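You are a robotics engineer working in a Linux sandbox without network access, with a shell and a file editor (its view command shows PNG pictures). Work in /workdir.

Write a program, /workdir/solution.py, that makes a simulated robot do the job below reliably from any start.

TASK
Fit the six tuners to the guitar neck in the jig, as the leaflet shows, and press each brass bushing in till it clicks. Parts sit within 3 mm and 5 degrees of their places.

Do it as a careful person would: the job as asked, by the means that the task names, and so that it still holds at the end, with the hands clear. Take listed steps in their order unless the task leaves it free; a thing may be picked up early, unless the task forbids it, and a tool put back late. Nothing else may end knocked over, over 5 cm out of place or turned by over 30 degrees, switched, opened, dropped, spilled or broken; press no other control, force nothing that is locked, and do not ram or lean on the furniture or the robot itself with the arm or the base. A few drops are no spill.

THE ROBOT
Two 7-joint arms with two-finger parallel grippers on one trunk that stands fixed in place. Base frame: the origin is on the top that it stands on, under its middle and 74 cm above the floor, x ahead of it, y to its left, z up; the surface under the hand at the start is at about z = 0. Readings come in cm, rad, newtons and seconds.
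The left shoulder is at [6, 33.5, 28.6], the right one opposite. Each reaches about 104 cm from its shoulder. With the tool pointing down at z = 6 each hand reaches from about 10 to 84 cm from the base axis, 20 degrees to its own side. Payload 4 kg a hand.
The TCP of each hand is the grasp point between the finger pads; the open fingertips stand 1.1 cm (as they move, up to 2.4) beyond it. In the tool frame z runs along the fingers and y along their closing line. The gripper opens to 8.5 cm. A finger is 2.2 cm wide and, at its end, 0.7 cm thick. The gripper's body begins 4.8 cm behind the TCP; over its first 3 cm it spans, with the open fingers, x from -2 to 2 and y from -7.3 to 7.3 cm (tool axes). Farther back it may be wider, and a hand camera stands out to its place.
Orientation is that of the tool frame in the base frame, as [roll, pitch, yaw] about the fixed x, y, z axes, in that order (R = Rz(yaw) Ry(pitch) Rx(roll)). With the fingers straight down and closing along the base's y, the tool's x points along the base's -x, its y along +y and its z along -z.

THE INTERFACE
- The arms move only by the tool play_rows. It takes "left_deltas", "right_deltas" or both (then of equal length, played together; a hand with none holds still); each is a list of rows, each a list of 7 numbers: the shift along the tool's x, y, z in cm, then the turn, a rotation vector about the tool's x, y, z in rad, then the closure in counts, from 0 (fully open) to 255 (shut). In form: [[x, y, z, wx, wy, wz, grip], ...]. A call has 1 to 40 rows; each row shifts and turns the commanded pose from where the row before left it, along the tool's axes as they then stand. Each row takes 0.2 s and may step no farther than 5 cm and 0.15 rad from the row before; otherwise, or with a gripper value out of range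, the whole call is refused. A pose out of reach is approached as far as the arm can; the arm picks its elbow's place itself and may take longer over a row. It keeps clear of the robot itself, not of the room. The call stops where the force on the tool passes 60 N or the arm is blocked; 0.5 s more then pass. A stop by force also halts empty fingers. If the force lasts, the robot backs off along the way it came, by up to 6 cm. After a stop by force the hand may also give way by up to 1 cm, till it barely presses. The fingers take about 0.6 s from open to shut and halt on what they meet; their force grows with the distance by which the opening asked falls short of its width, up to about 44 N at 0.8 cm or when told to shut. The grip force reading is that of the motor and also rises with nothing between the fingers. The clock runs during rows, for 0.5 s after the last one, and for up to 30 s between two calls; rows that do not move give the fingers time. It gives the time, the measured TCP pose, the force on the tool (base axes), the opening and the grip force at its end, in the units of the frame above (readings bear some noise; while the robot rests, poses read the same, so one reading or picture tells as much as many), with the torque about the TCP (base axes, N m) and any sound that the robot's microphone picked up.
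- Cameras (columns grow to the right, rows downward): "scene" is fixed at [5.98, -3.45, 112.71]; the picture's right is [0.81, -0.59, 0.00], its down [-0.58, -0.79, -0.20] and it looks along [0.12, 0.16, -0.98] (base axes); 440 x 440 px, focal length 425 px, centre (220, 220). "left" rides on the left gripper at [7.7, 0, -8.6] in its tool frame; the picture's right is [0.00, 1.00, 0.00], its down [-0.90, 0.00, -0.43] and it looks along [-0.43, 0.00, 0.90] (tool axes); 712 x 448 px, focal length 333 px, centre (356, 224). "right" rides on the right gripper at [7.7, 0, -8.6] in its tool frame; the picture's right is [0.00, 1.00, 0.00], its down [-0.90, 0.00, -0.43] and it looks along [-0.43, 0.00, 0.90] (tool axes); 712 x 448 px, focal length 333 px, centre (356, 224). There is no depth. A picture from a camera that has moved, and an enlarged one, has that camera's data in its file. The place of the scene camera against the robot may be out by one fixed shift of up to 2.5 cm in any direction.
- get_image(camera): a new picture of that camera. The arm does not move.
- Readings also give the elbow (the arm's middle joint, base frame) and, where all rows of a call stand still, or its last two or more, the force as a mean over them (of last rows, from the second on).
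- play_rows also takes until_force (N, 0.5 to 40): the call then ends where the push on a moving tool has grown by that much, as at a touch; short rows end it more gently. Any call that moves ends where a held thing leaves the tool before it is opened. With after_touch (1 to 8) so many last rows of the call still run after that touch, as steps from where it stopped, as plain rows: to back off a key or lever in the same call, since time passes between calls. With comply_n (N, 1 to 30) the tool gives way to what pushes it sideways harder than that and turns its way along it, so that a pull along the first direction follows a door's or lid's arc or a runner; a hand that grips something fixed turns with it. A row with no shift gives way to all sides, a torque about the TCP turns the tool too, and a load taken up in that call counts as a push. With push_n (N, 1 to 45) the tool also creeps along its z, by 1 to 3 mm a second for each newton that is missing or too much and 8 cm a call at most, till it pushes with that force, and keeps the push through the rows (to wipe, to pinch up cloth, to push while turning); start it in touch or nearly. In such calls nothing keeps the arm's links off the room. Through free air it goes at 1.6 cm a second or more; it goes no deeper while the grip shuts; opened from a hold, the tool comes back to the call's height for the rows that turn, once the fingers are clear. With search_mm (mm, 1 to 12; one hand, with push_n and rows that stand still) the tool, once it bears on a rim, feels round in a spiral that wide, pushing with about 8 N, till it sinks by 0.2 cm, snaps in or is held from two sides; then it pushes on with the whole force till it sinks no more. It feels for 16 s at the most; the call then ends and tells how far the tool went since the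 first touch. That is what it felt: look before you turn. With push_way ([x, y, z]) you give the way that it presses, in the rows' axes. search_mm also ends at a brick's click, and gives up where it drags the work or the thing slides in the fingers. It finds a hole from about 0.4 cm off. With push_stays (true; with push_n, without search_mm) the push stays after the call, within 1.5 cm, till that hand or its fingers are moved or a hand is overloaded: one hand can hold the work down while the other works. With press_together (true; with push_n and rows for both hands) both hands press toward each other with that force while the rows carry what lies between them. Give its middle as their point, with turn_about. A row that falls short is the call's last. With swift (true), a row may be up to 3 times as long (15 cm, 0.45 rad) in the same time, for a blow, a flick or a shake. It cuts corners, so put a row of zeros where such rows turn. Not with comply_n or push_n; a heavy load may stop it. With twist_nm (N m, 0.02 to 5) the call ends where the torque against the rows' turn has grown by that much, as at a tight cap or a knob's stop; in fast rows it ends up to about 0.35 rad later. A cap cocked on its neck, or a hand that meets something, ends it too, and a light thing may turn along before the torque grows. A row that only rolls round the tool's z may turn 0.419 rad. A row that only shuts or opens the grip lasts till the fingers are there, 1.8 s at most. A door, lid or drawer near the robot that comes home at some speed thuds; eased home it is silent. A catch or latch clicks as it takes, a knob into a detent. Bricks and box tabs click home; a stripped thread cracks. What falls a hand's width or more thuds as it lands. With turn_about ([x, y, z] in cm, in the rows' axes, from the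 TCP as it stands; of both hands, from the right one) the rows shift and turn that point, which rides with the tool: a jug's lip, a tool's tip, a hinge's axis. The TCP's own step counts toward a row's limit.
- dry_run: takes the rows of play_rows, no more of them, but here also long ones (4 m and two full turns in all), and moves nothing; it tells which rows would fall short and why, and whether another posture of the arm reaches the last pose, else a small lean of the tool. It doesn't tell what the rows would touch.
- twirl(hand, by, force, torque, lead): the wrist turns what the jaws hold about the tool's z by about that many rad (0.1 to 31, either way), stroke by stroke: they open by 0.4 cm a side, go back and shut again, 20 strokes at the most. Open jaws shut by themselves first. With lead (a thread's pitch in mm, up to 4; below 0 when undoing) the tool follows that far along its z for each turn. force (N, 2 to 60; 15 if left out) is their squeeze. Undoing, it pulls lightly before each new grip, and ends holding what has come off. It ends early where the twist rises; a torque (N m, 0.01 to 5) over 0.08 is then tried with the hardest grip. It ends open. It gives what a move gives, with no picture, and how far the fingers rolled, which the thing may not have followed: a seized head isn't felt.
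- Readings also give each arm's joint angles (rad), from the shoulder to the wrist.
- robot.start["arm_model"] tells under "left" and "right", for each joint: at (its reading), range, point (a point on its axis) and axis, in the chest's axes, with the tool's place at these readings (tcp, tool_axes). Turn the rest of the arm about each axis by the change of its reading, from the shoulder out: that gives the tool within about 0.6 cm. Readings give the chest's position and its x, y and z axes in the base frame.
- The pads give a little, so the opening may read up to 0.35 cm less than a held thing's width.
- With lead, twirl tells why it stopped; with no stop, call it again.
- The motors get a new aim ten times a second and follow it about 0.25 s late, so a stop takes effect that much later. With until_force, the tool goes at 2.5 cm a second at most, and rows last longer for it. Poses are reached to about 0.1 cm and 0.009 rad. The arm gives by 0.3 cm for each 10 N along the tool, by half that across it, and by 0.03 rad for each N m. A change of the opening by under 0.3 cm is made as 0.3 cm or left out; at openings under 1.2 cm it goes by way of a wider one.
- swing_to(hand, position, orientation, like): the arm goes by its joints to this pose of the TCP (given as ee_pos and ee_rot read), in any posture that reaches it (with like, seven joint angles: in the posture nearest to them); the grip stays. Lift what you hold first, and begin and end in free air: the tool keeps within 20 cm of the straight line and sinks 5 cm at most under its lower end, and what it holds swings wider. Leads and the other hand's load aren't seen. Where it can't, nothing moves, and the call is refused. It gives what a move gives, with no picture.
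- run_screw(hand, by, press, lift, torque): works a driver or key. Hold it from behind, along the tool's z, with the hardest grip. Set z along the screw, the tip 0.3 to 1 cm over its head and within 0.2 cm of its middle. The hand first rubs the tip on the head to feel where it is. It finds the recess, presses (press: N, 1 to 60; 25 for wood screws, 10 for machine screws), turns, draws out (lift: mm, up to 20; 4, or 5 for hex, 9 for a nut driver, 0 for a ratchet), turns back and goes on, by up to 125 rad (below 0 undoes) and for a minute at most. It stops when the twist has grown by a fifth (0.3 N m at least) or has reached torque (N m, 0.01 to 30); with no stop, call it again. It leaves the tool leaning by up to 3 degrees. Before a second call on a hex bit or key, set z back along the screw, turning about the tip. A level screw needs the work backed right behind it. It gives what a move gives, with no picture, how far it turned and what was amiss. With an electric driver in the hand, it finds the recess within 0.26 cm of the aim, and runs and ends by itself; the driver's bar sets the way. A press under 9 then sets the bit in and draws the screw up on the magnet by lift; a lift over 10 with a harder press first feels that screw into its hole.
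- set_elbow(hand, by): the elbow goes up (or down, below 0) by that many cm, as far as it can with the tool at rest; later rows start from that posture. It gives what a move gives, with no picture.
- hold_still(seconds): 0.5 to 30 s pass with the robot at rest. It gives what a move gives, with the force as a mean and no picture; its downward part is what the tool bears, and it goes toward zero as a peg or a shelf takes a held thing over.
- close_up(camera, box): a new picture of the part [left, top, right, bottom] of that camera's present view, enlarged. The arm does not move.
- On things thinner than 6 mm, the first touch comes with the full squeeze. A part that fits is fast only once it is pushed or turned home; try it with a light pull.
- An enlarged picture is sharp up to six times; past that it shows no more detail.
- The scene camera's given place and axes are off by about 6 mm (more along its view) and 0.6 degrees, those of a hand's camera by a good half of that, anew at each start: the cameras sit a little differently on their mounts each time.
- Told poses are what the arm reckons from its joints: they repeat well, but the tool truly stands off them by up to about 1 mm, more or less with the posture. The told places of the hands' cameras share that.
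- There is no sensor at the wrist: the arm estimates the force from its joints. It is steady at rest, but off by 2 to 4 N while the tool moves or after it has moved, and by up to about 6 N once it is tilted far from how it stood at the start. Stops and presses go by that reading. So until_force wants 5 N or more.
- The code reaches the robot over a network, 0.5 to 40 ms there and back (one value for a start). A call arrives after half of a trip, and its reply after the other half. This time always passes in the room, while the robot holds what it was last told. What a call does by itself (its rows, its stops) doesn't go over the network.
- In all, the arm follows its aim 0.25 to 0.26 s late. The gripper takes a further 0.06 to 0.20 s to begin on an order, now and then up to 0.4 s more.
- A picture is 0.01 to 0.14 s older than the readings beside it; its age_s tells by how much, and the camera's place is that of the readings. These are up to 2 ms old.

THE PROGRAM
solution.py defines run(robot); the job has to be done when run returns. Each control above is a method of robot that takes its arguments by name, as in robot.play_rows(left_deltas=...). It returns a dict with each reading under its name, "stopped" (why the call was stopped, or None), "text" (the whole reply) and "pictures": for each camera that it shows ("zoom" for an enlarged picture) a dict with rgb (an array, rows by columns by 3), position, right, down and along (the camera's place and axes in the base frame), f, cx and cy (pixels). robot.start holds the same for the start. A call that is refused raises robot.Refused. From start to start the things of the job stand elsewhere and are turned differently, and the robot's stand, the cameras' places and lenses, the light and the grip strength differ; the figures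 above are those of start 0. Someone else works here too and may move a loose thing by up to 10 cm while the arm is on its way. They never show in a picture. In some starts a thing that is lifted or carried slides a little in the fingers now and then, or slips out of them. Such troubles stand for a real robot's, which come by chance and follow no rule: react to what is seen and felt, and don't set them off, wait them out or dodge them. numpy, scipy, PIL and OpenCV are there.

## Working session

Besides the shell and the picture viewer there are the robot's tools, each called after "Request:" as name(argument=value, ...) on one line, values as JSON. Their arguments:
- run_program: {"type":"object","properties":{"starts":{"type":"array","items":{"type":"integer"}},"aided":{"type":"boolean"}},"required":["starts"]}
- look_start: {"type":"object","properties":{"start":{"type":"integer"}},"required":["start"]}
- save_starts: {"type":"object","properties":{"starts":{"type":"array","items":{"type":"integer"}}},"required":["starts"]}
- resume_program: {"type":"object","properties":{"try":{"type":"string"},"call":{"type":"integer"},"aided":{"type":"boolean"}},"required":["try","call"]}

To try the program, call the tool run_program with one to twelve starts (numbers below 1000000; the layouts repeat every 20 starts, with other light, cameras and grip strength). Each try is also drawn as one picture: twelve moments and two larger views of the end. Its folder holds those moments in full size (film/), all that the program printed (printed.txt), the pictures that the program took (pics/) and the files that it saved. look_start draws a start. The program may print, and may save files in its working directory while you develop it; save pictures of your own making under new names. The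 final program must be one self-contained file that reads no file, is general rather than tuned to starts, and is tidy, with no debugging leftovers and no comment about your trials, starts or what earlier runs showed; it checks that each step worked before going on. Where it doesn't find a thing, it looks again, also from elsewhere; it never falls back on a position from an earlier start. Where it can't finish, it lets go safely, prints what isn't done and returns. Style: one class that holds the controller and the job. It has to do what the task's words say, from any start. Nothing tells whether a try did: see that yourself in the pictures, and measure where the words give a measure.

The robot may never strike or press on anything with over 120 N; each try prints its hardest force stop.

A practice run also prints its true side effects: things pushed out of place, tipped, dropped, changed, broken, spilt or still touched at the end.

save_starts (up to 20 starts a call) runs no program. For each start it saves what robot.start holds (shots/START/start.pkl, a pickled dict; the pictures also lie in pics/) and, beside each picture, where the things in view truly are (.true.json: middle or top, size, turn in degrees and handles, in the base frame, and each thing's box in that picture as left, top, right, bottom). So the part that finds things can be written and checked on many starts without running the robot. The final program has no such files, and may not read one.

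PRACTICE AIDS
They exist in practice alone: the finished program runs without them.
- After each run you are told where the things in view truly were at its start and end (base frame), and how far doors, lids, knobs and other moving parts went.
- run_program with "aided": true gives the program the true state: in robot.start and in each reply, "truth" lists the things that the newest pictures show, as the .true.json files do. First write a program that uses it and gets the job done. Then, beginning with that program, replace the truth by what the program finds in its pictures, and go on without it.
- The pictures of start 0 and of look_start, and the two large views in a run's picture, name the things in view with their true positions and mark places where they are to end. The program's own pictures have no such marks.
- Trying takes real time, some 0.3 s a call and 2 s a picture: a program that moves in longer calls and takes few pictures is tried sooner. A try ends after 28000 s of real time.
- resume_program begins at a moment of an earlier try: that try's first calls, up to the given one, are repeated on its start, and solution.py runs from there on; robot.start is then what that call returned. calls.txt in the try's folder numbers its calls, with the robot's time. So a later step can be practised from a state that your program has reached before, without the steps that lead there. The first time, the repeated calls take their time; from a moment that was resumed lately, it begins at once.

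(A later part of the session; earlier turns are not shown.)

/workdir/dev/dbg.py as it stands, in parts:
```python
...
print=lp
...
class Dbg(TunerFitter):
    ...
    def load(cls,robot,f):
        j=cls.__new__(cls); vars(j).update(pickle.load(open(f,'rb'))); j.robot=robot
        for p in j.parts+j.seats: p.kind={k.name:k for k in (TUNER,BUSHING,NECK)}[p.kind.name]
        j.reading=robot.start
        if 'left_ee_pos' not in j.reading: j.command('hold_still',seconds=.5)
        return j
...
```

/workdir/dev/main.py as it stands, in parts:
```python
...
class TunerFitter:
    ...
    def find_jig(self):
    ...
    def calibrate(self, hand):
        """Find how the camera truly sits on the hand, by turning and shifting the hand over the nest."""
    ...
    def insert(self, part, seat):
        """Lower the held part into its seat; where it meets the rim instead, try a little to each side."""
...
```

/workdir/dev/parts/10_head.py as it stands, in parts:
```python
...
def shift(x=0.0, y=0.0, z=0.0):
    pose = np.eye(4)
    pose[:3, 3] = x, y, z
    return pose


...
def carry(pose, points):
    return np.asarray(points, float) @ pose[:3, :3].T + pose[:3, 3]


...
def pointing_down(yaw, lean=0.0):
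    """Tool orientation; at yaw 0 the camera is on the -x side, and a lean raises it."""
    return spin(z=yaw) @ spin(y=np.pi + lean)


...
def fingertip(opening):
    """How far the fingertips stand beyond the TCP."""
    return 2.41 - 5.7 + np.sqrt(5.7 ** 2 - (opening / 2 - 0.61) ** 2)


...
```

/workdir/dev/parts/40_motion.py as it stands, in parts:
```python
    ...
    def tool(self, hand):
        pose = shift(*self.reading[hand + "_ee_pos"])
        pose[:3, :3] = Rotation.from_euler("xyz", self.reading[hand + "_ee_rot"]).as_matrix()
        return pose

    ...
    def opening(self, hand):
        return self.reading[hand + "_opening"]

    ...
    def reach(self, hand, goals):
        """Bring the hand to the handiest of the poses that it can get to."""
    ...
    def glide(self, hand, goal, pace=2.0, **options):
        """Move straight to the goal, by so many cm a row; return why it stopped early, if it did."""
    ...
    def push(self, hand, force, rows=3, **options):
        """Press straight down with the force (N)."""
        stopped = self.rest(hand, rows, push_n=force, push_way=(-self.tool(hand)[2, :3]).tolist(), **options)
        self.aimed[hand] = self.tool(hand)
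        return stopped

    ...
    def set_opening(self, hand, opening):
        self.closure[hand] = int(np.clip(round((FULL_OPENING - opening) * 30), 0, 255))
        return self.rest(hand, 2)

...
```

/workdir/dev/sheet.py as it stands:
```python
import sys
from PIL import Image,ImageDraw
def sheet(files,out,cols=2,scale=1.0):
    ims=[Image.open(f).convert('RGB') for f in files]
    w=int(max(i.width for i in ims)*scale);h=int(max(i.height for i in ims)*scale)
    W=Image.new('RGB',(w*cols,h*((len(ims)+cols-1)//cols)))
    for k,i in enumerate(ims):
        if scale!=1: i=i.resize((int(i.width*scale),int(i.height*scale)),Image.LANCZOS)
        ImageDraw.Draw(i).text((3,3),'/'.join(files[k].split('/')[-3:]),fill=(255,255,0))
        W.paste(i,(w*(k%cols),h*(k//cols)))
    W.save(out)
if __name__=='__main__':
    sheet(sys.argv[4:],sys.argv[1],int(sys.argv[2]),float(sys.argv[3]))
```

```bash
cd /workdir; grep -n "" runs/027_start0/log.txt | awk '/plan neck/{f=1} f' | head -120 | cut -c1-200
```

```text
136:plan neck [44.6  14.32 -0.03] y88.5 t0.1 right 0.24 [-27.    -0.     2.92] y180.0 t0.0 t 409
137:  56 neck [44.74 14.35 -0.08] y88.5 t0.2 0.83
138:  57 neck [44.75 14.41 -0.08] y88.5 t0.3 0.83
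139:  grip 4.76 [-0.8, 1.0, 0.2] [0.32, 0.0, 0.15]
140:   >> play_rows ['stopped in row 8 (right hand): the held thing left the tool; the commanded pose is now the measured one']
141:Setback: the neck slipped out of the fingers.
142:     at 430.3
143:  state t0431 t 431.4
144:  neck [np.float64(6.4), np.float64(6.4), 3, np.float64(3.7)] [44.2  14.21  0.02] y87.1 t0.0 0.81
145:  58 examine [ 18.47 -13.5   -0.  ] y0.0 t0.0 0.61
146:  state t0436 t 436.9
147:plan neck [44.2  14.21  0.02] y87.1 t0.0 right 0.15 [-27.    -0.     2.92] y180.0 t0.0 t 437
148:  59 neck [44.35 14.24 -0.03] y87.1 t0.1 0.8
149:  60 neck [44.34 14.28 -0.04] y87.1 t0.2 0.83
150:  grip 4.76 [-1.7, 1.2, 0.9] [-0.08, -0.3, -0.01]
151:  lifted 4.76 [-1.2, 1.9, -6.3] [-0.15, -0.04, -0.15] [44.33 14.29  4.88] y87.2 t0.4
152:  61 jig [32.14 21.09  0.01] y90.3 t0.2 | [32.08 21.05  0.28] y90.3 t0.0 0.62
153:  62 confirm [34.41 17.13  2.2 ] y-178.7 t0.5 0.76
154:   lies [-0.02 -0.02 -0.01] y0.9 t0.5 0.76
155:  63 confirm [34.11 21.16  2.19] y-179.9 t0.1 0.75
156:   lies [ 0.05 -0.06 -0.02] y-0.3 t0.1 0.75
157:  64 confirm [29.86 17.13  2.2 ] y1.4 t0.2 0.76
158:   lies [-0.09  0.05 -0.01] y1.0 t0.2 0.76
159:  65 confirm [30.28 25.11  2.19] y0.9 t0.1 0.76
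160:   lies [-0.02  0.03 -0.02] y0.5 t0.1 0.76
161:  66 confirm [30.07 21.07  2.2 ] y-0.2 t0.1 0.71
162:   lies [-0.05 -0.01 -0.01] y-0.5 t0.1 0.71
163:  67 confirm [33.97 25.06  2.2 ] y-178.4 t0.2 0.7
164:   lies [-0.03  0.04 -0.01] y1.2 t0.2 0.7
165:  68 wide [32.01 21.27  7.  ] y90.7 t1.1 0.66
166:   head [ 0.18  0.14 -0.01] heel [-57.41  -0.26  -1.02]
167:  69 wide [32.25 21.12  7.16] y90.2 t0.4 0.65
168:   head [ 0.02 -0.09  0.15] heel [-57.58   0.    -0.09]
169:   down 0 [-0.03 -0.08 -0.5 ] y-0.1 t0.1
170:  70 wide [32.16 21.07  3.17] y90.3 t0.3 0.73
171:   final head [-0.02 -0.03 -0.04] heel [-57.62  -0.03   0.02]
172:  state t0479 t 479.4
173:plan bushing [14.01  1.4  -0.  ] y-0.0 t0.0 left 0.27 [0.   0.   2.83] y-150.0 t0.0 drop 0.0 t 479
174:  71 examine [14.2   1.54 -0.  ] y-0.0 t0.0 0.82
175:  72 near [14.19  1.53  0.  ] y-0.0 t0.0 0.83
176:  grip 1.4 [ 0.   -0.01  0.01] y-0.1 t0.1
177:   held [-0.06 -0.05 -0.  ] y-0.0 t0.2 0.75 0.76
178:  73 seat [32.2  21.04  3.19] y90.0 t0.6 | [29.88 16.93 10.89] y0.1 t0.4 0.58
179:   held [-0.02  0.02 -0.02] y-0.0 t0.1 0.72 0.76
180:  74 seat [32.18 21.05  3.2 ] y90.1 t0.1 | [29.97 17.08  7.09] y0.1 t0.2 0.52
181:   down (0, 0) True [0.04 0.01 1.85] y0.0 t0.2
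182:   down (0, 0) True [ 0.07 -0.04  1.86] y0.0 t0.2
183:   down (1, 0) False [-0.09 -0.05  1.01] y0.0 t0.2
184:  75 seat [32.22 21.01  3.25] y90.1 t0.3 0.56
185:  76 confirm [29.93 16.98  3.93] y-0.2 t2.1 0.7
186:   lies [-0.07 -0.03 -0.01] y-0.2 t2.1 0.7
187:   touch [-0.02  0.04 -0.03] y0.0 t0.0 0.96
188:   >> play_rows ['heard: snap']
189:   push 28 [ 0.03 -0.03  0.12] y0.1 t0.2 [-3.0, 4.4, 28.4] 1 0.6
190:  state t0523 t 523.0
191:plan bushing [53.13 22.71 -0.  ] y-0.0 t0.0 left 0.4 [0.   0.   2.83] y-150.0 t0.0 drop 0.0 t 523
192:  77 examine [53.32 22.9  -0.  ] y-0.0 t0.0 0.85
193:  78 near [53.33 22.9   0.  ] y-0.0 t0.0 0.84
194:  grip 1.48 [-0.02  0.01 -0.02] y-0.1 t0.1
195:   held [-0.1  -0.09 -0.  ] y-0.0 t0.2 0.77 0.78
196:Setback: the bushing's seat is not seen clearly.
197:     at 537.0
198:  set down [53.32 22.9  -0.01] y-0.0 t0.4
199:  state t0546 t 546.4
200:plan bushing [53.32 22.9  -0.01] y-0.0 t0.4 left 0.42 [0.   0.   2.83] y-165.0 t0.0 drop 0.0 t 546
201:  79 examine [53.4  22.96 -0.01] y-0.0 t0.4 0.86
202:  80 near [53.39 22.93 -0.01] y-0.0 t0.4 0.72
203:  grip 1.4 [-0.02 -0.04  0.03] y-0.0 t0.4
204:   held [-0.05 -0.01 -0.  ] y-0.0 t0.2 0.77 0.79
205:  81 seat [32.05 21.28  3.55] y90.5 t0.9 | [30.03 20.95 10.9 ] y-0.0 t0.5 0.48
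206:   held [-0.03 -0.01 -0.01] y0.0 t0.2 0.73 0.75
207:  82 seat [32.07 21.35  3.26] y90.4 t0.1 | [30.03 21.23  7.57] y0.1 t0.2 0.39
208:   down (0, 0) True [ 0.02 -0.    1.79] y-0.4 t0.2
209:   down (0, 0) True [ 0.06 -0.01  1.79] y-0.4 t0.2
210:   down (1, 0) True [-0.07 -0.03  1.77] y-0.4 t0.3
211:   down (0, 1) True [ 0.08 -0.11  1.8 ] y-0.3 t0.3
212:   down (0, -1) True [0.03 0.07 1.74] y-0.4 t0.3
213:   down (-1, 0) True [0.12 0.02 1.77] y-0.3 t0.3
214:   down (1, 1) True [-0.03 -0.12  1.76] y-0.3 t0.3
215:   down (1, -1) True [-0.09  0.07  1.78] y-0.4 t0.3
216:   down (-1, 1) True [ 0.17 -0.1   1.76] y-0.4 t0.3
217:   down (-1, -1) True [0.11 0.08 1.75] y-0.4 t0.5
218:   down (2, 0) True [-0.13 -0.07  1.77] y-0.4 t0.2
219:   down (0, 2) True [ 0.08 -0.2   1.74] y-0.4 t0.2
220:   down (0, -2) True [0.   0.12 1.74] y-0.4 t0.2
221:   down (-2, 0) True [0.26 0.05 1.74] y-0.4 t0.2
222:   down (3, 0) True [-0.32 -0.08  1.75] y-0.4 t0.2
223:   down (-3, 0) True [0.32 0.09 1.72] y-0.4 t0.2
224:Setback: the bushing does not go into its seat.
225:     at 621.3
226:  set down [53.43 22.89 -0.09] y-0.1 t0.3
227:  state t0632 t 632.1
228:plan bushing [ 18.47 -13.5   -0.  ] y0.0 t0.0 left 0.51 [ 0.33 -0.09  2.8 ] y165.0 t10.0 drop 0.0 t 632
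229:  83 examine [ 18.73 -13.27   0.  ] y-0.0 t0.0 0.86
230:Setback: the bushing lies otherwise than was thought.
231:     at 640.8
232:  state t0642 t 642.2
233:plan bushing [ 18.73 -13.27   0.  ] y0.0 t0.0 left 0.48 [0.   0.   2.83] y-180.0 t0.0 drop 0.0 t 642
234:  84 examine [ 18.76 -13.27   0.  ] y0.0 t0.0 0.84
235:  85 near [ 18.75 -13.27   0.  ] y-0.0 t0.0 0.85
236:  grip 1.4 [ 0.02 -0.02 -0.03] y0.1 t0.1
237:   held [-0.08  0.02 -0.01] y0.0 t0.2 0.78 0.8
238:  86 seat [32.15 21.27  3.29] y90.5 t0.2 | [30.1  20.97 10.81] y60.3 t0.2 0.39
239:   held [-0.01 -0.03 -0.02] y-0.0 t0.0 0.77 0.8
240:  87 seat [32.19 21.22  3.22] y90.4 t0.1 | [30.14 21.21  7.26] y60.2 t0.2 0.41
241:   down (0, 0) True [ 0.02 -0.02  1.83] y59.8 t0.2
242:   down (0, 0) True [-0.02 -0.02  1.85] y59.8 t0.2
243:   down (1, 0) True [-0.08 -0.09  1.83] y59.8 t0.2
244:   down (0, 1) True [ 0.1  -0.04  1.83] y59.8 t0.2
245:   down (0, -1) True [-0.06  0.06  1.81] y59.8 t0.2
246:   down (-1, 0) True [0.1  0.07 1.82] y59.8 t0.2
247:   down (1, 1) True [ 0.05 -0.14  1.83] y59.8 t0.2
248:   down (1, -1) True [-0.13 -0.06  1.81] y59.8 t0.2
249:   down (-1, 1) True [0.15 0.06 1.81] y59.8 t0.2
250:   down (-1, -1) True [0.03 0.15 1.81] y59.8 t0.2
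251:   down (2, 0) True [-0.08 -0.15  1.8 ] y59.8 t0.2
252:   down (0, 2) True [ 0.15 -0.07  1.79] y59.8 t0.2
253:   down (0, -2) True [-0.14  0.04  1.79] y59.8 t0.2
254:   down (-2, 0) True [0.11 0.18 1.79] y59.8 t0.2
255:   down (3, 0) False [-0.07 -0.31  1.09] y59.8 t0.3
```

```bash
cd /workdir/runs/027_start0; python ../../dev/sheet.py /tmp/s.png 2 1.0 o070.jpg o073.jpg o075.jpg o081.jpg; sed -n 256,300p log.txt | cut -c1-150
```

```text
  88 seat [32.17 21.24  3.27] y90.5 t0.2 0.37
  89 confirm [30.27 21.17  4.27] y0.7 t0.2 0.48
   lies [ 0.11 -0.05  0.3 ] y0.2 t0.2 0.48
   touch [ 0.01  0.05 -1.15] y0.0 t0.1 0.96
Setback: the bushing has not clicked.
     at 720.4
  state t0720 t 720.4
  90 seat [32.18 21.27  3.25] y90.4 t0.2 0.38
  91 confirm [30.15 21.1   3.96] y0.6 t0.4 0.44
   lies [-0.01 -0.15  0.01] y0.2 t0.4 0.44
Setback: the bushing does not lie in its seat.
     at 722.5
  state t0723 t 723.5
  92 examine [30.18 21.04  5.  ] y0.2 t5.8 0.81
  state t0729 t 729.0
Setback: the bushing's seat is not seen clearly.
     at 733.6
  state t0734 t 734.8
Setback: the bushing's seat is not seen clearly.
     at 737.0
  state t0738 t 738.1
Setback: the bushing's seat is not seen clearly.
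     at 740.3
  state t0741 t 741.3
Setback: the bushing's seat is not seen clearly.
     at 743.6
  state t0744 t 744.6
Setback: the bushing's seat is not seen clearly.
     at 746.8
  state t0747 t 747.8
Setback: the bushing's seat is not seen clearly.
     at 750.0
  state t0751 t 751.1
Setback: the bushing's seat is not seen clearly.
     at 753.3
  state t0754 t 754.5
Setback: the bushing's seat is not seen clearly.
     at 756.8
  state t0758 t 758.0
  93 seat [32.28 21.21  3.25] y90.3 t0.1 0.38
  94 confirm [30.26 21.23  4.24] y0.8 t0.2 0.33
   lies [-0.    0.03  0.3 ] y0.5 t0.2 0.33
Setback: the bushing does not lie in its seat.
     at 760.2
  state t0761 t 761.5
```

View /tmp/s.png

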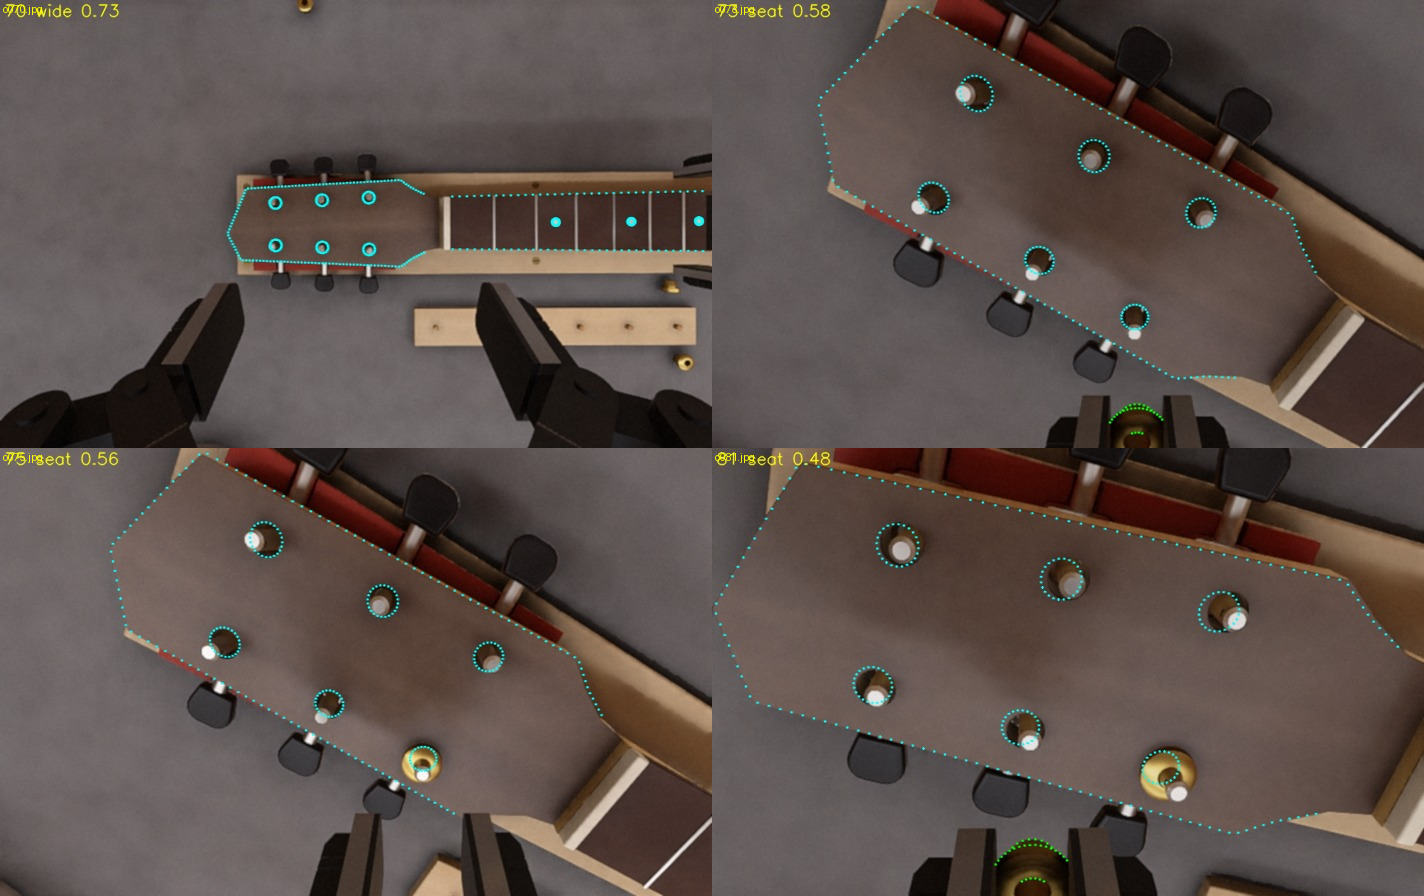

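```bash
cd /workdir/runs/027_start2; awk '/plan neck/{f=1} f' log.txt | grep -v "state\|lies \[.*XX" | sed -n '18,130p' | cut -c1-130
```

```text
   lies [-0.05  0.04 -0.01] y0.7 t0.1 0.7
  63 wide [29.29 -4.77  7.14] y134.5 t0.3 0.7
   head [-0.02 -0.08  0.08] heel [-57.62   0.24   0.3 ]
  64 wide [29.27 -4.77  7.  ] y134.7 t0.0 0.7
   head [-0.01 -0.07 -0.05] heel [-57.61   0.11  -0.04]
   down 0 [-0.01  0.06  0.06] y-0.1 t0.1
  65 wide [29.27 -4.83  3.2 ] y134.7 t0.5 0.79
   final head [-0.05 -0.01 -0.05] heel [-57.65   0.12   0.32]
plan bushing [ 23.51 -19.6   -0.  ] y0.0 t0.0 left 0.22 [-0.    0.    2.83] y-30.0 t0.0 drop 0.0 t 494
  66 examine [ 23.42 -19.46   0.  ] y0.0 t0.0 0.77
  67 near [ 23.44 -19.47   0.  ] y0.0 t0.0 0.76
  grip 1.4 [-0.01 -0.04  0.05] y-0.2 t0.1
   held [ 0.   -0.03  0.  ] y0.0 t0.3 0.81 0.73
  68 seat [29.19 -4.92  3.22] y134.7 t0.1 | [30.48 -9.27 10.97] y44.7 t0.2 0.77
   held [ 0.06 -0.01  0.01] y0.0 t0.1 0.82 0.82
  69 seat [29.19 -4.87  3.22] y134.7 t0.2 | [30.46 -9.33  7.21] y44.7 t0.3 0.75
   down (0, 0) False [-0.01 -0.03  0.95] y0.0 t0.2
  70 seat [29.18 -4.88  3.2 ] y134.9 t0.3 0.68
  71 confirm [30.49 -9.27  3.88] y45.0 t0.5 0.68
   lies [ 0.05 -0.03  0.  ] y0.1 t0.5 0.68
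   touch [ 0.01  0.   -0.03] y-0.1 t0.1 0.76
   >> play_rows ['heard: snap']
   push 28 [-0.02 -0.09  0.12] y-0.1 t0.1 [-2.7, 7.1, 28.4] 1 0.84
plan bushing [ 27.2 -25.3  -0. ] y0.0 t0.0 left 0.19 [-0.    0.    2.83] y-30.0 t0.0 drop 0.0 t 526
  72 examine [ 27.12 -25.13   0.  ] y-0.0 t0.0 0.77
  73 near [ 27.12 -25.11   0.  ] y-0.0 t0.0 0.76
  grip 1.43 [ 0.02 -0.01  0.03] y-0.2 t0.2
   held [ 0.02 -0.02  0.02] y-0.0 t0.2 0.81 0.84
  74 seat [29.14 -4.9   3.19] y134.8 t0.5 | [27.79 -6.28 11.  ] y44.5 t0.4 0.78
   held [ 0.02 -0.02  0.01] y0.0 t0.2 0.83 0.85
  75 seat [29.15 -4.89  3.22] y134.7 t0.3 | [27.73 -6.29  7.19] y44.5 t0.0 0.79
   down (0, 0) False [0.   0.   0.97] y-0.2 t0.0
  76 seat [29.13 -4.91  3.21] y134.7 t0.3 0.73
  77 confirm [27.76 -6.35  3.91] y44.9 t0.6 0.65
   lies [ 0.04 -0.06  0.  ] y0.1 t0.6 0.65
   touch [ 0.   -0.   -0.02] y-0.0 t0.1 0.76
   >> play_rows ['heard: snap']
   push 28 [ 0.02 -0.06  0.14] y0.1 t0.1 [-3.0, 7.2, 27.0] 1 0.84
plan bushing [ 33.36 -29.03  -0.  ] y0.0 t0.0 left 0.32 [-0.   -0.    2.83] y60.0 t0.0 drop 0.0 t 554
  78 examine [ 33.39 -28.94   0.  ] y0.0 t0.0 0.76
  79 near [ 33.39 -28.94   0.  ] y-0.0 t0.0 0.79
  grip 1.35 [0.02 0.03 0.03] y-0.0 t0.1
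   held [0.01 0.07 0.01] y0.0 t0.2 0.79 0.76
  80 seat [29.11 -4.9   3.17] y134.8 t0.2 | [25.12 -3.29 10.97] y-45.3 t0.2 0.85
   held [-0.01  0.01  0.01] y0.0 t0.2 0.79 0.64
  81 seat [29.1  -4.89  3.21] y134.9 t0.3 | [25.07 -3.35  7.2 ] y-45.1 t0.4 0.83
   down (0, 0) False [ 0.03 -0.01  0.92] y-90.1 t0.1
  82 seat [29.09 -4.91  3.2 ] y134.7 t0.1 0.83
  83 confirm [25.08 -3.35  3.91] y44.5 t0.5 0.64
   lies [ 0.07 -0.07  0.01] y-0.1 t0.5 0.64
   touch [ 0.03 -0.03 -0.  ] y0.1 t0.2 0.97
   >> play_rows ['heard: snap']
   push 28 [-0.   -0.24  0.13] y0.2 t0.3 [-3.6, 4.5, 29.0] 1 0.92
plan bushing [ 25.62 -33.68  -0.  ] y0.0 t0.0 left 0.38 [-0.   -0.    2.83] y45.0 t0.0 drop 0.0 t 586
  84 examine [ 25.67 -33.58   0.  ] y-0.0 t0.0 0.75
  85 near [ 25.68 -33.58   0.  ] y-0.0 t0.0 0.78
  grip 1.43 [-0.03 -0.02 -0.  ] y-0.0 t0.3
   held [ 0.02  0.04 -0.  ] y0.0 t0.2 0.77 0.74
  86 seat [29.06 -4.84  3.18] y134.7 t0.1 | [33.58 -6.07 10.92] y-14.8 t0.5 0.67
   held [ 0.05 -0.03  0.01] y-0.0 t0.1 0.71 0.74
  87 seat [29.12 -4.87  3.18] y134.7 t0.2 | [33.49 -6.12  7.21] y-14.8 t0.1 0.68
   down (0, 0) True [0.03 0.02 1.8 ] y120.5 t0.1
   down (0, 0) True [0.03 0.02 1.81] y120.5 t0.1
   down (1, 0) False [-0.11  0.04  1.02] y120.5 t0.1
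  88 seat [29.1  -4.82  3.19] y134.7 t0.2 0.67
  89 confirm [33.48 -6.12  4.17] y-135.3 t0.4 0.62
   lies [0.02 0.01 0.29] y0.0 t0.4 0.62
   touch [ 0.05  0.05 -0.03] y0.0 t0.1 0.97
   >> play_rows ['heard: snap']
   push 28 [ 0.03 -0.2   0.12] y0.0 t0.4 [-3.5, 6.4, 28.3] 1 0.89
plan bushing [ 34.93 -34.82  -0.  ] y0.0 t0.0 left 0.57 [-0.29  0.17  2.8 ] y-30.0 t10.0 drop 0.0 t 627
  90 examine [ 34.98 -34.75   0.  ] y0.0 t0.0 0.85
  91 near [ 34.99 -34.75   0.  ] y0.0 t0.0 0.85
  grip 1.4 [0.01 0.01 0.03] y0.2 t0.2
   held [-0.02 -0.01 -0.01] y0.0 t0.3 0.85 0.87
  92 seat [29.08 -4.91  3.18] y134.7 t0.3 | [30.57 -3.44 10.95] y45.2 t0.2 0.77
   held [0.01 0.03 0.01] y0.0 t0.3 0.77 0.6
  93 seat [29.07 -4.89  3.2 ] y134.7 t0.3 | [30.51 -3.47  7.22] y45.2 t0.4 0.79
   down (0, 0) True [0.06 0.04 1.86] y-179.5 t0.1
   down (0, 0) True [0.03 0.04 1.84] y-179.5 t0.1
   down (1, 0) False [-0.13  0.07  0.97] y-179.5 t0.1
  94 seat [29.06 -4.88  3.18] y134.7 t0.3 0.79
  95 confirm [30.66 -3.43  3.9 ] y-135.5 t1.3 0.66
   lies [-0.14  0.09  0.01] y-0.2 t1.3 0.66
   touch [-0.05  0.02 -0.01] y0.0 t0.1 0.76
   >> play_rows ['heard: snap']
   push 28 [-0.04 -0.04  0.13] y0.0 t0.2 [-4.3, 6.0, 28.9] 1 0.84
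plan bushing [ 58.52 -23.23   1.1 ] y0.0 t179.9 right 19.41 [ 0.    0.   -1.39] y180.0 t180.0 drop 0.02 t 670
  96 examine [ 58.45 -23.14   1.1 ] y0.0 t180.0 0.72
  97 near [ 58.44 -23.16   1.1 ] y0.0 t180.0 0.68
  grip 1.4 [-0.03  0.03 -0.02] y0.1 t0.1
  set down [ 39.74 -50.84   1.13] y-44.8 t179.9
  98 examine [ 39.68 -50.85   1.1 ] y0.0 t180.0 0.74
plan bushing [ 39.68 -50.85   1.1 ] y0.0 t180.0 right 14.53 [ 0.    1.15 -1.75] y-90.0 t150.0 drop 0.35 t 718
  99 examine [ 39.76 -50.82   1.1 ] y0.0 t180.0 0.83
  100 near [ 39.76 -50.82   1.1 ] y0.0 t179.9 0.83
  grip 0.89 [-0.07 -0.01 -0.01] y0.1 t0.2
  set down [ 39.69 -50.86   1.07] y-45.2 t90.0
  101 examine [ 40.17 -50.42   0.68] y-42.9 t74.5 0.79
plan bushing [ 40.17 -50.42   0.68] y-42.9 t74.5 right 3.13 [0.   1.33 2.7 ] y89.9 t36.0 drop 0.0 t 748
  102 examine [ 39.89 -50.71   0.46] y-46.3 t64.1 0.8
  103 near [ 39.92 -50.68   0.46] y-42.9 t64.2 0.76
  grip 1.4 [0.02 0.01 0.  ] y0.2 t0.3
  set down [ 39.74 -50.78   0.21] y-45.2 t0.2
  104 examine [ 39.73 -50.78   0.  ] y0.0 t0.0 0.9
plan bushing [ 39.73 -50.78   0.  ] y0.0 t0.0 right 0.4 [-0.   -0.    2.83] y15.0 t0.0 drop 0.0 t 780
  105 examine [ 39.73 -50.83   0.  ] y0.0 t0.0 0.79
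  106 near [ 39.73 -50.82   0.  ] y0.0 t0.0 0.8
  grip 1.49 [-0.    0.04  0.02] y0.0 t0.0
   held [ 0.05  0.04 -0.02] y-0.0 t0.1 0.78 0.8
  107 seat [29.15 -4.94  3.22] y134.9 t0.2 | [27.58 -0.7  10.89] y105.0 t0.4 0.83
   held [ 0.03  0.02 -0.02] y0.0 t0.1 0.75 0.76
  108 seat [29.15 -4.93  3.25] y134.8 t0.1 | [27.57 -0.82  7.19] y104.9 t0.4 0.87
```

```bash
cd /workdir/runs/027_start2; python ../../dev/sheet.py /tmp/s.png 2 1.0 o100.jpg o102.jpg o103.jpg o106.jpg o108.jpg o109.jpg; cat /workdir/dev/off.py; sed -n 1,60p /workdir/dev/fit_tuner.py
```

```text
"""offline helpers"""
import sys,json,pickle,glob,os
sys.path.insert(0,'/workdir/dev')
import numpy as np, cv2
from PIL import Image
np.set_printoptions(precision=3,suppress=True,linewidth=170)
ns={}
for f in sorted(glob.glob('/workdir/dev/parts/[123]*.py')):
    if 'class' not in os.path.basename(f): exec(compile(open(f).read(),f,'exec'),globals())
def tool_of(pic):
    T=shift(*pic['position']); T[:3,:3]=Rotation.from_matrix(np.column_stack([pic[k] for k in ('right','down','along')])).as_matrix()
    M=shift(*CAMERA_IN_TOOL)@spin(y=-CAMERA_PITCH)@spin(z=np.pi/2)
    return T@inverse(M)
def vpk(f,mount=np.zeros(6),opening=8.52):
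    pic=pickle.load(open(f,'rb'))[0]; return make_view(pic,mount,tool_of(pic),opening)
def rawpic(f):
    f=f.rsplit('.',1)[0]; pic={k:(np.array(v) if isinstance(v,list) else v) for k,v in json.load(open(f+'.json')).items()}; pic['rgb']=np.array(Image.open(f+'.png').convert('RGB')); return pic
def vpng(f,mount=np.zeros(6),opening=8.52):
    pic=rawpic(f); return make_view(pic,mount,tool_of(pic),opening)
def draw(view,*things,text=None,im=None):
    im=view.rgb.astype(np.uint8).copy() if im is None else im
    for (shape,pose),col in zip(things,[(0,255,255),(0,255,0),(255,0,255),(255,255,0)]*20):
        for p in visible_edges(view,shape,pose).pixels: cv2.circle(im,tuple(np.round(p*16).astype(int).tolist()),10,col,-1,cv2.LINE_AA,4)
    if text: cv2.putText(im,text,(4,16),0,.5,(255,255,0),1,cv2.LINE_AA)
    return im
def tile(ims,out,cols=2,scale=1):
    if scale!=1: ims=[cv2.resize(i,None,fx=scale,fy=scale,interpolation=cv2.INTER_AREA) for i in ims]
    h=max(i.shape[0] for i in ims);w=max(i.shape[1] for i in ims)
    W=np.zeros((h*((len(ims)+cols-1)//cols),w*cols,3),np.uint8)
    for k,i in enumerate(ims): W[h*(k//cols):h*(k//cols)+i.shape[0],w*(k%cols):w*(k%cols)+i.shape[1]]=i
    Image.fromarray(W).save(out)
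def ps(T): return '%s yaw %.2f tilt %.2f'%(T[:3,3].round(3),np.degrees(heading(T)),np.degrees(tilt(T)))
def opk(f):
    w,poses,tag=pickle.load(open(f,'rb')); v=Record(**w); v.rgb=v.rgb.astype(np.float32); v.tone=np.log(v.rgb+20); return v,poses
def gam(v,g=.55): return (255*(v.rgb/255)**g).astype(np.uint8)
from off import *
def corner(cx,cy,r,a0,a1,n=4): 
    a=np.radians(np.linspace(a0,a1,n)); return [(cx+r*np.cos(t),cy+r*np.sin(t)) for t in a]
def build(p):
    body=corner(p['back']+.12,p['w']-.12,.12,180,90,3)+corner(p['front']-p['r'],p['w']-p['r'],p['r'],90,0,5)
    knob=[(p['k0'],p['kw0']-.08),(p['k0']-.07,p['kw0'])]+corner(p['k1']+p['kr'],p['kw1']-p['kr'],p['kr'],80,180,5)
    ring=np.vstack([body,np.array(body)[::-1]*(1,-1)])
    prism=np.vstack([np.column_stack([ring,np.full(len(ring),z)]) for z in (0,p['top'])])
    shaft=carry(shift(z=p['sz'])@spin(y=np.pi/2),lathe((p['sr'],-2.6),(p['sr'],-1.2)))
    return make_shape([solid(prism,creases=True),solid(slab(knob,p['kz']-p['kt'],p['kz']+p['kt'],p['kb'])),solid(shaft),
        solid(lathe((p['cr'],.9),(p['cr'],p['cz']),(.3,p['cz']+.2))),solid(lathe((0.3,1.5),(0.3,3.0))),solid(lathe((0.3,3.3),(0.3,3.5),(0.3,p['pz']-p['pc']),(p['pr'],p['pz'])),creases=True)])
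p=dict(back=-1.3,w=.94,front=.95,r=.6,top=.97,k0=-2.5,kw0=.7,k1=-4.08,kw1=.9,kr=.55,kz=.5,kt=.3,kb=.12,sz=.5,sr=.28,cr=.47,cz=1.4,pz=3.8,pc=.17,pr=.19)
data=[]
for n in (0,1,7,8,14,15,21,22,28,29):
    v,(P,)=opk(f'../runs/012_start0/o{n:03d}.pk'); data.append([v,shift(*P[:2,3])@spin(z=heading(P))])
def score(sh):
    t=0
    for v,P in data:
        e=visible_edges(v,sh,P); o,s=edge_offsets(v,e,.12,False)
        t+=(s*np.exp(-.5*(o/.025)**2)).max(1)@e.lengths/e.lengths.sum()
    return t/len(data)
for it,step in enumerate((.03,.02,.02,.01,.01,.01,.01)):
    sh=build(p)
    for d in data: d[1]=fit([d[0]],sh,d[1],(1,.001,.001,.3),.2)[0]
    best=score(sh)
    for k in set(p)-{'kz','sz','cz'}:
        for s in (step,-step):
            q=dict(p); q[k]+=s; sc=score(build(q))
            if sc>best: p,best=q,sc; break
    print(it,round(best,3),{k:round(v,2) for k,v in p.items()})
sh=build(p)
for v,P in data: A,s=fit([v],sh,P,(1,1,.001,.3),.3); print(ps(A),round(s,2))
ims=[cv2.resize(draw(v,(sh,P),im=gam(v))[:,180:530],None,fx=2,fy=2,interpolation=cv2.INTER_CUBIC) for v,P in (data[1],data[7])]
tile(ims,'../pics/a.png',2)
```

View /tmp/s.png

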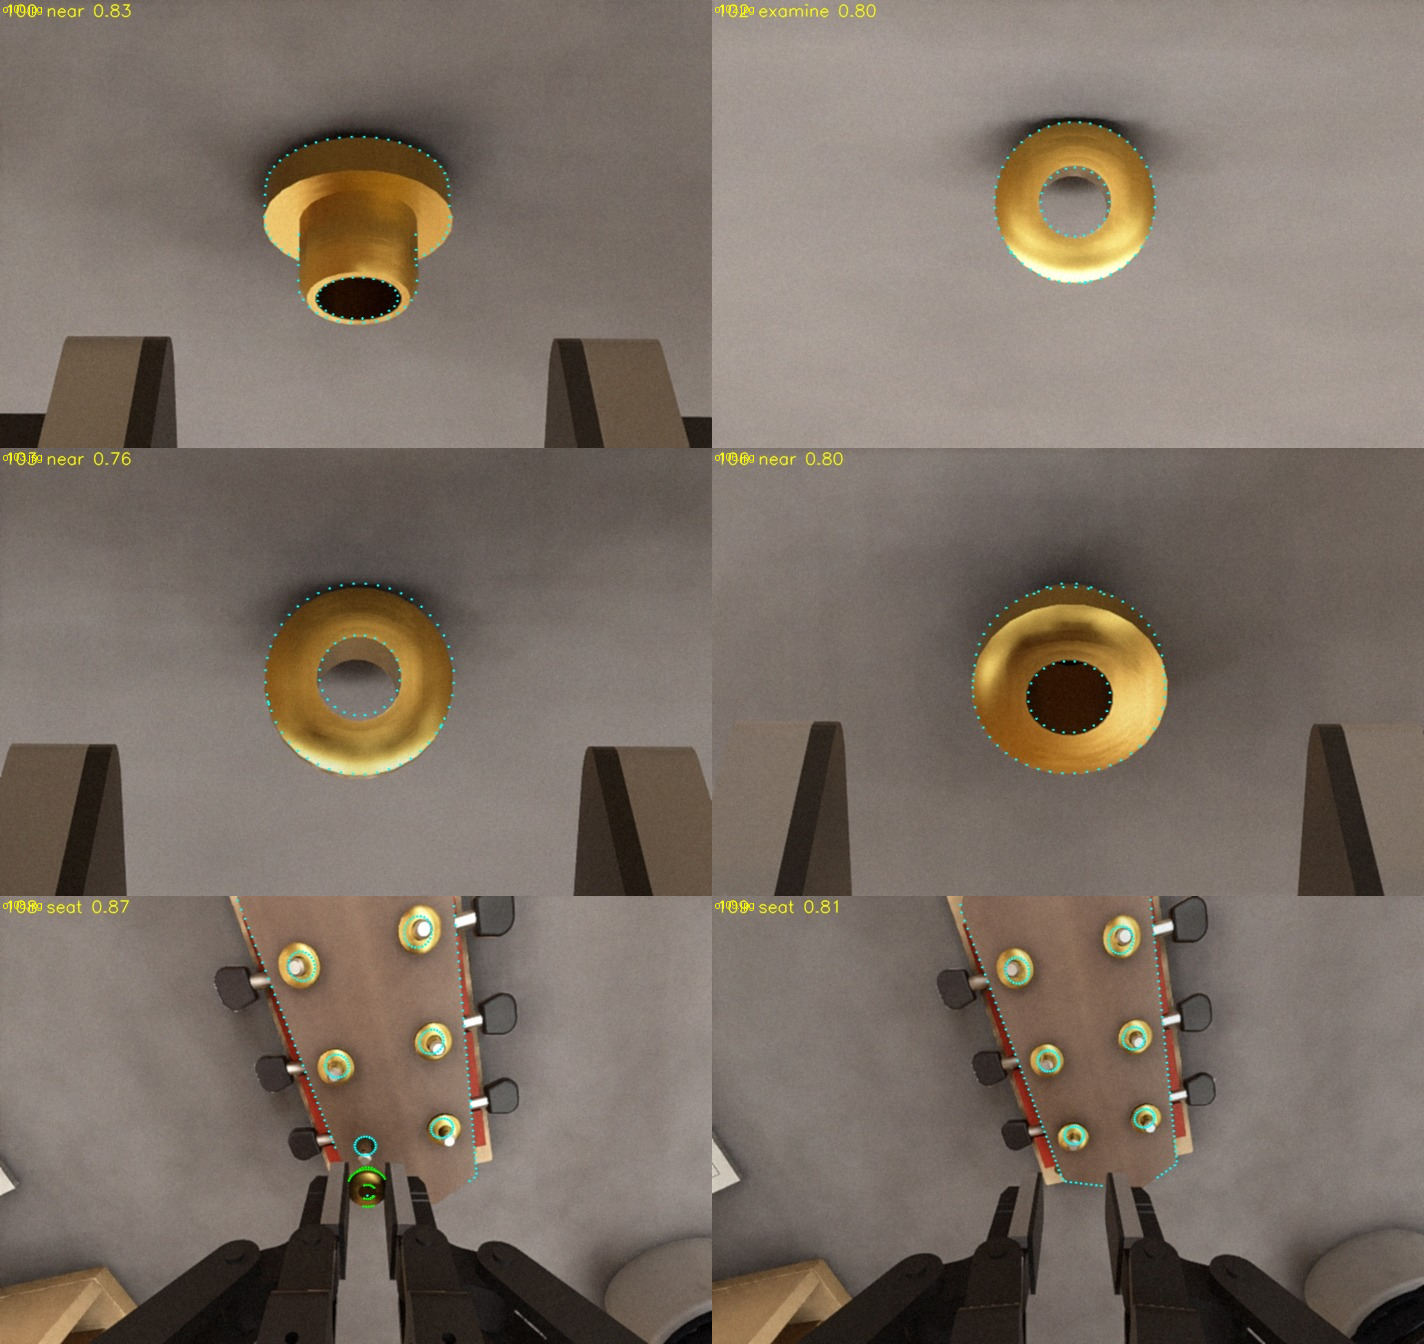

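```bash
cd /workdir; python - <<'E'
import json,glob
f=sorted(glob.glob('shots/0/pics/*scene.true.json'))[0]
d=json.load(open(f))
for t in (d if isinstance(d,list) else d['things'])[:9]: print(t)
E
cat > solution.py <<'E'
import sys
sys.path.insert(0,'/workdir/dev')
from dbg import *
def touch(j,hand,name,p,z,yaw=np.pi):
    T=shift(*carry(j.jig,(p[0],p[1],z+fingertip(0))))@pointing_down(yaw)
    j.glide(hand,shift(z=8-z)@shift(z=0)@T if j.tool(hand)[2,3]>9 else shift(z=5)@j.aimed[hand]); j.glide(hand,shift(z=8-z)@T); j.glide(hand,shift(z=.8)@T)
    j.glide(hand,shift(z=-.6)@T,.1,until_force=6); a=j.tool(hand)[2,3]-fingertip(0); out=[round(a,3)]
    for f in (8,20):
        j.push(hand,f,8); out.append((round(j.tool(hand)[2,3]-fingertip(0),3),j.reading[hand+'_contact_force'][2]))
    print('!',name,out,j.opening(hand)); j.glide(hand,shift(z=3)@j.aimed[hand])
def run(robot):
    if 0:
        j=Dbg(robot); j.find_jig(); j.calibrate('left'); hand='left'; j.set_opening(hand,0)
        j.reach(hand,[shift(*carry(j.jig,(0,0,12)))@pointing_down(np.pi)])
    j=Dbg.load(robot,'/workdir/runs/026_start0/b2.state'); hand='left'; j.set_opening(hand,0)
    j.reach(hand,[shift(*carry(j.jig,(0,0,12)))@pointing_down(np.pi)])
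    touch(j,hand,'table',(12,0),0); touch(j,hand,'table2',(0,-10),0); touch(j,hand,'head',(2,0),4.6); touch(j,hand,'head2',(-2,0),4.6); touch(j,hand,'post',(0,2.02),6); touch(j,hand,'post2',(4,-1.82),6)
E
```

```text
{'name': 'fretted guitar neck', 'centre': [44.2, -10.2, 1.4], 'size': [65.6, 7.4, 2.8], 'yaw': -92.0, 'tilt': 0, 'foot_top_z': [0.0, 2.9], 'box': [274, 135, 414, 322]}
{'name': 'tuner', 'centre': [47.7, 37.3, 1.9], 'size': [1.9, 5.1, 3.8], 'yaw': -159.0, 'tilt': 0, 'foot_top_z': [0.0, 3.8], 'box': [247, 86, 265, 100]}
{'name': 'tuner', 'centre': [26.2, 37.3, 1.9], 'size': [1.9, 5.1, 3.8], 'yaw': 131.0, 'tilt': 0, 'foot_top_z': [0.0, 3.8], 'box': [189, 127, 199, 145]}
{'name': 'tuner', 'centre': [38.1, 39.3, 1.9], 'size': [1.9, 5.1, 3.8], 'yaw': 45.0, 'tilt': 0, 'foot_top_z': [0.0, 3.8], 'box': [215, 100, 233, 111]}
{'name': 'tuner', 'centre': [58.3, 26.9, 1.9], 'size': [1.9, 5.1, 3.8], 'yaw': -90.0, 'tilt': 0, 'foot_top_z': [0.0, 3.8], 'box': [300, 90, 317, 106]}
{'name': 'tuner', 'centre': [38.9, 31.6, 1.9], 'size': [1.9, 5.1, 3.8], 'yaw': 60.0, 'tilt': 0, 'foot_top_z': [0.0, 3.8], 'box': [234, 121, 252, 130]}
{'name': 'tuner', 'centre': [42.8, 51.0, 1.9], 'size': [1.9, 5.1, 3.8], 'yaw': 9.0, 'tilt': 0, 'foot_top_z': [0.0, 3.8], 'box': [205, 56, 221, 74]}
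{'name': 'brass bushing', 'centre': [53.4, 22.9, 0.6], 'size': [1.5, 1.5, 1.1], 'yaw': 84.0, 'tilt': 0, 'foot_top_z': [0.0, 1.1]}
{'name': 'brass bushing', 'centre': [26.1, -20.3, 0.6], 'size': [1.5, 1.5, 1.1], 'yaw': 69.0, 'tilt': 0, 'foot_top_z': [0.0, 1.1]}
```

Request:
resume_program(try="026_start0", call=329)

```text
start 0: the program ran to its end; ended at 591 s after 44 calls; force stops 0; side effects: none; picture: runs/028_start0/film.png
truly, at the start (base frame, cm): fretted guitar neck middle [44.2, -10.2, 1.4], turned -92.0 degrees; tuner middle [47.7, 37.3, 1.9], turned -159.0 degrees; tuner middle [26.2, 37.3, 1.9], turned 131.0 degrees; tuner middle [38.1, 39.3, 1.9], turned 45.0 degrees; tuner middle [58.3, 26.9, 1.9], turned -90.0 degrees; tuner middle [38.9, 31.6, 1.9], turned 60.0 degrees; tuner middle [42.8, 51.0, 1.9], turned 9.0 degrees; brass bushing middle [53.4, 22.9, 0.6], turned 84.0 degrees; brass bushing middle [26.1, -20.3, 0.6], turned 69.0 degrees; brass bushing middle [26.0, -12.1, 0.7], turned 88.0 degrees; fret wire carton middle [65.2, 60.0, 4.2], turned -88.0 degrees; nut blanks carton middle [65.2, 42.0, 4.2], turned -93.0 degrees; leaflet middle [66.2, -0.3, 13.3], turned -91.0 degrees
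truly, at the end (base frame, cm): fretted guitar neck middle [32.3, -3.7, 4.5], turned -90.0 degrees; tuner middle [36.0, 17.0, 3.9], turned 91.0 degrees; tuner middle [28.6, 20.9, 3.9], turned -90.0 degrees; tuner middle [28.8, 24.9, 3.9], turned -90.0 degrees; tuner middle [35.8, 21.0, 3.9], turned 90.0 degrees; tuner middle [28.4, 16.9, 3.9], turned -90.0 degrees; tuner middle [35.6, 25.0, 3.9], turned 91.0 degrees; brass bushing middle [30.0, 16.9, 4.4], turned 87.0 degrees; brass bushing middle [22.3, -19.9, 0.6], turned 104.0 degrees; brass bushing middle [18.8, -13.4, 0.6], turned -64.0 degrees; brass bushing middle [26.1, -20.3, 0.6], turned 69.0 degrees; brass bushing middle [26.0, -12.1, 0.7], turned 88.0 degrees; brass bushing middle [14.2, 1.5, 0.6], turned -88.0 degrees; nut blanks carton middle [65.2, 42.0, 4.2], turned -93.0 degrees; leaflet middle [66.2, -0.3, 13.3], turned -91.0 degrees
! table [np.float64(0.023), (np.float64(0.023), 5.8), (np.float64(0.013), 20.3)] 0.0
! table2 [np.float64(0.023), (np.float64(0.013), 8.3), (np.float64(0.013), 20.1)] 0.0
! head [np.float64(4.523), (np.float64(4.523), 6.4), (np.float64(4.513), 20.1)] 0.0
! head2 [np.float64(4.533), (np.float64(4.533), 8.9), (np.float64(4.523), 19.6)] 0.0
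! post [np.float64(5.813), (np.float64(5.793), 7.6), (np.float64(5.813), 22.6)] 0.0
! post2 [np.float64(5.813), (np.float64(5.793), 6.3), (np.float64(5.803), 25.9)] 0.0
```

```bash
cd /workdir; python - <<'E'
s=open('solution.py').read()
s=s[:s.index('def run(robot)')]+'''def run(robot):
    j=Dbg(robot); j.find_jig(); j.calibrate('left'); hand='left'; j.set_opening(hand,0)
    j.reach(hand,[shift(*carry(j.jig,(0,0,12)))@pointing_down(np.pi/2)])
    touch(j,hand,'nest',(2,0),2.7,np.pi/2); touch(j,hand,'nest',(-2,0),2.7,np.pi/2); touch(j,hand,'board',(-12,0),1.2,np.pi/2)
    touch(j,hand,'table',(-12,8),0,np.pi/2)
    touch(j,hand,'heel',(-53,0),3.2,np.pi/2)
'''
s=s.replace("out=[round(a,3)]","out=[float(round(a,3))]").replace("(round(j.tool(hand)[2,3]-fingertip(0),3),","(float(round(j.tool(hand)[2,3]-fingertip(0),3)),")
open('solution.py','w').write(s)
E
```

```text
(no output)
```

Request:
run_program(starts=[0])

```text
start 0: the program ran to its end; ended at 111 s after 58 calls; force stops 0; side effects: none; picture: runs/029_start0/film.png
truly, at the start (base frame, cm): fretted guitar neck middle [44.2, -10.2, 1.4], turned -92.0 degrees; tuner middle [47.7, 37.3, 1.9], turned -159.0 degrees; tuner middle [26.2, 37.3, 1.9], turned 131.0 degrees; tuner middle [38.1, 39.3, 1.9], turned 45.0 degrees; tuner middle [58.3, 26.9, 1.9], turned -90.0 degrees; tuner middle [38.9, 31.6, 1.9], turned 60.0 degrees; tuner middle [42.8, 51.0, 1.9], turned 9.0 degrees; brass bushing middle [53.4, 22.9, 0.6], turned 84.0 degrees; brass bushing middle [26.1, -20.3, 0.6], turned 69.0 degrees; brass bushing middle [26.0, -12.1, 0.7], turned 88.0 degrees; fret wire carton middle [65.2, 60.0, 4.2], turned -88.0 degrees; nut blanks carton middle [65.2, 42.0, 4.2], turned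 -93.0 degrees; leaflet middle [66.2, -0.3, 13.3], turned -91.0 degrees
truly, at the end (base frame, cm): fretted guitar neck middle [44.2, -10.2, 1.4], turned -92.0 degrees; tuner middle [47.7, 37.3, 1.9], turned -159.0 degrees; tuner middle [26.2, 37.3, 1.9], turned 131.0 degrees; tuner middle [38.1, 39.3, 1.9], turned 45.0 degrees; tuner middle [58.3, 26.9, 1.9], turned -90.0 degrees; tuner middle [38.9, 31.6, 1.9], turned 60.0 degrees; tuner middle [42.8, 51.0, 1.9], turned 9.0 degrees; brass bushing middle [53.4, 22.9, 0.6], turned 84.0 degrees; brass bushing middle [22.3, -19.9, 0.6], turned 104.0 degrees; brass bushing middle [18.8, -13.4, 0.6], turned -64.0 degrees; brass bushing middle [26.1, -20.3, 0.6], turned 69.0 degrees; brass bushing middle [26.0, -12.1, 0.7], turned 88.0 degrees; brass bushing middle [14.2, 1.5, 0.6], turned -88.0 degrees
! nest [2.643, (2.643, 8.1), (2.643, 21.8)] 0.0
! nest [2.613, (2.613, 5.9), (2.613, 19.4)] 0.0
! board [1.243, (1.233, 8.6), (1.233, 20.8)] 0.0
! table [0.853, (0.853, 8.6), (0.843, 19.6)] 0.0
! heel [3.143, (3.143, 7.4), (3.133, 19.3)] 0.0
```

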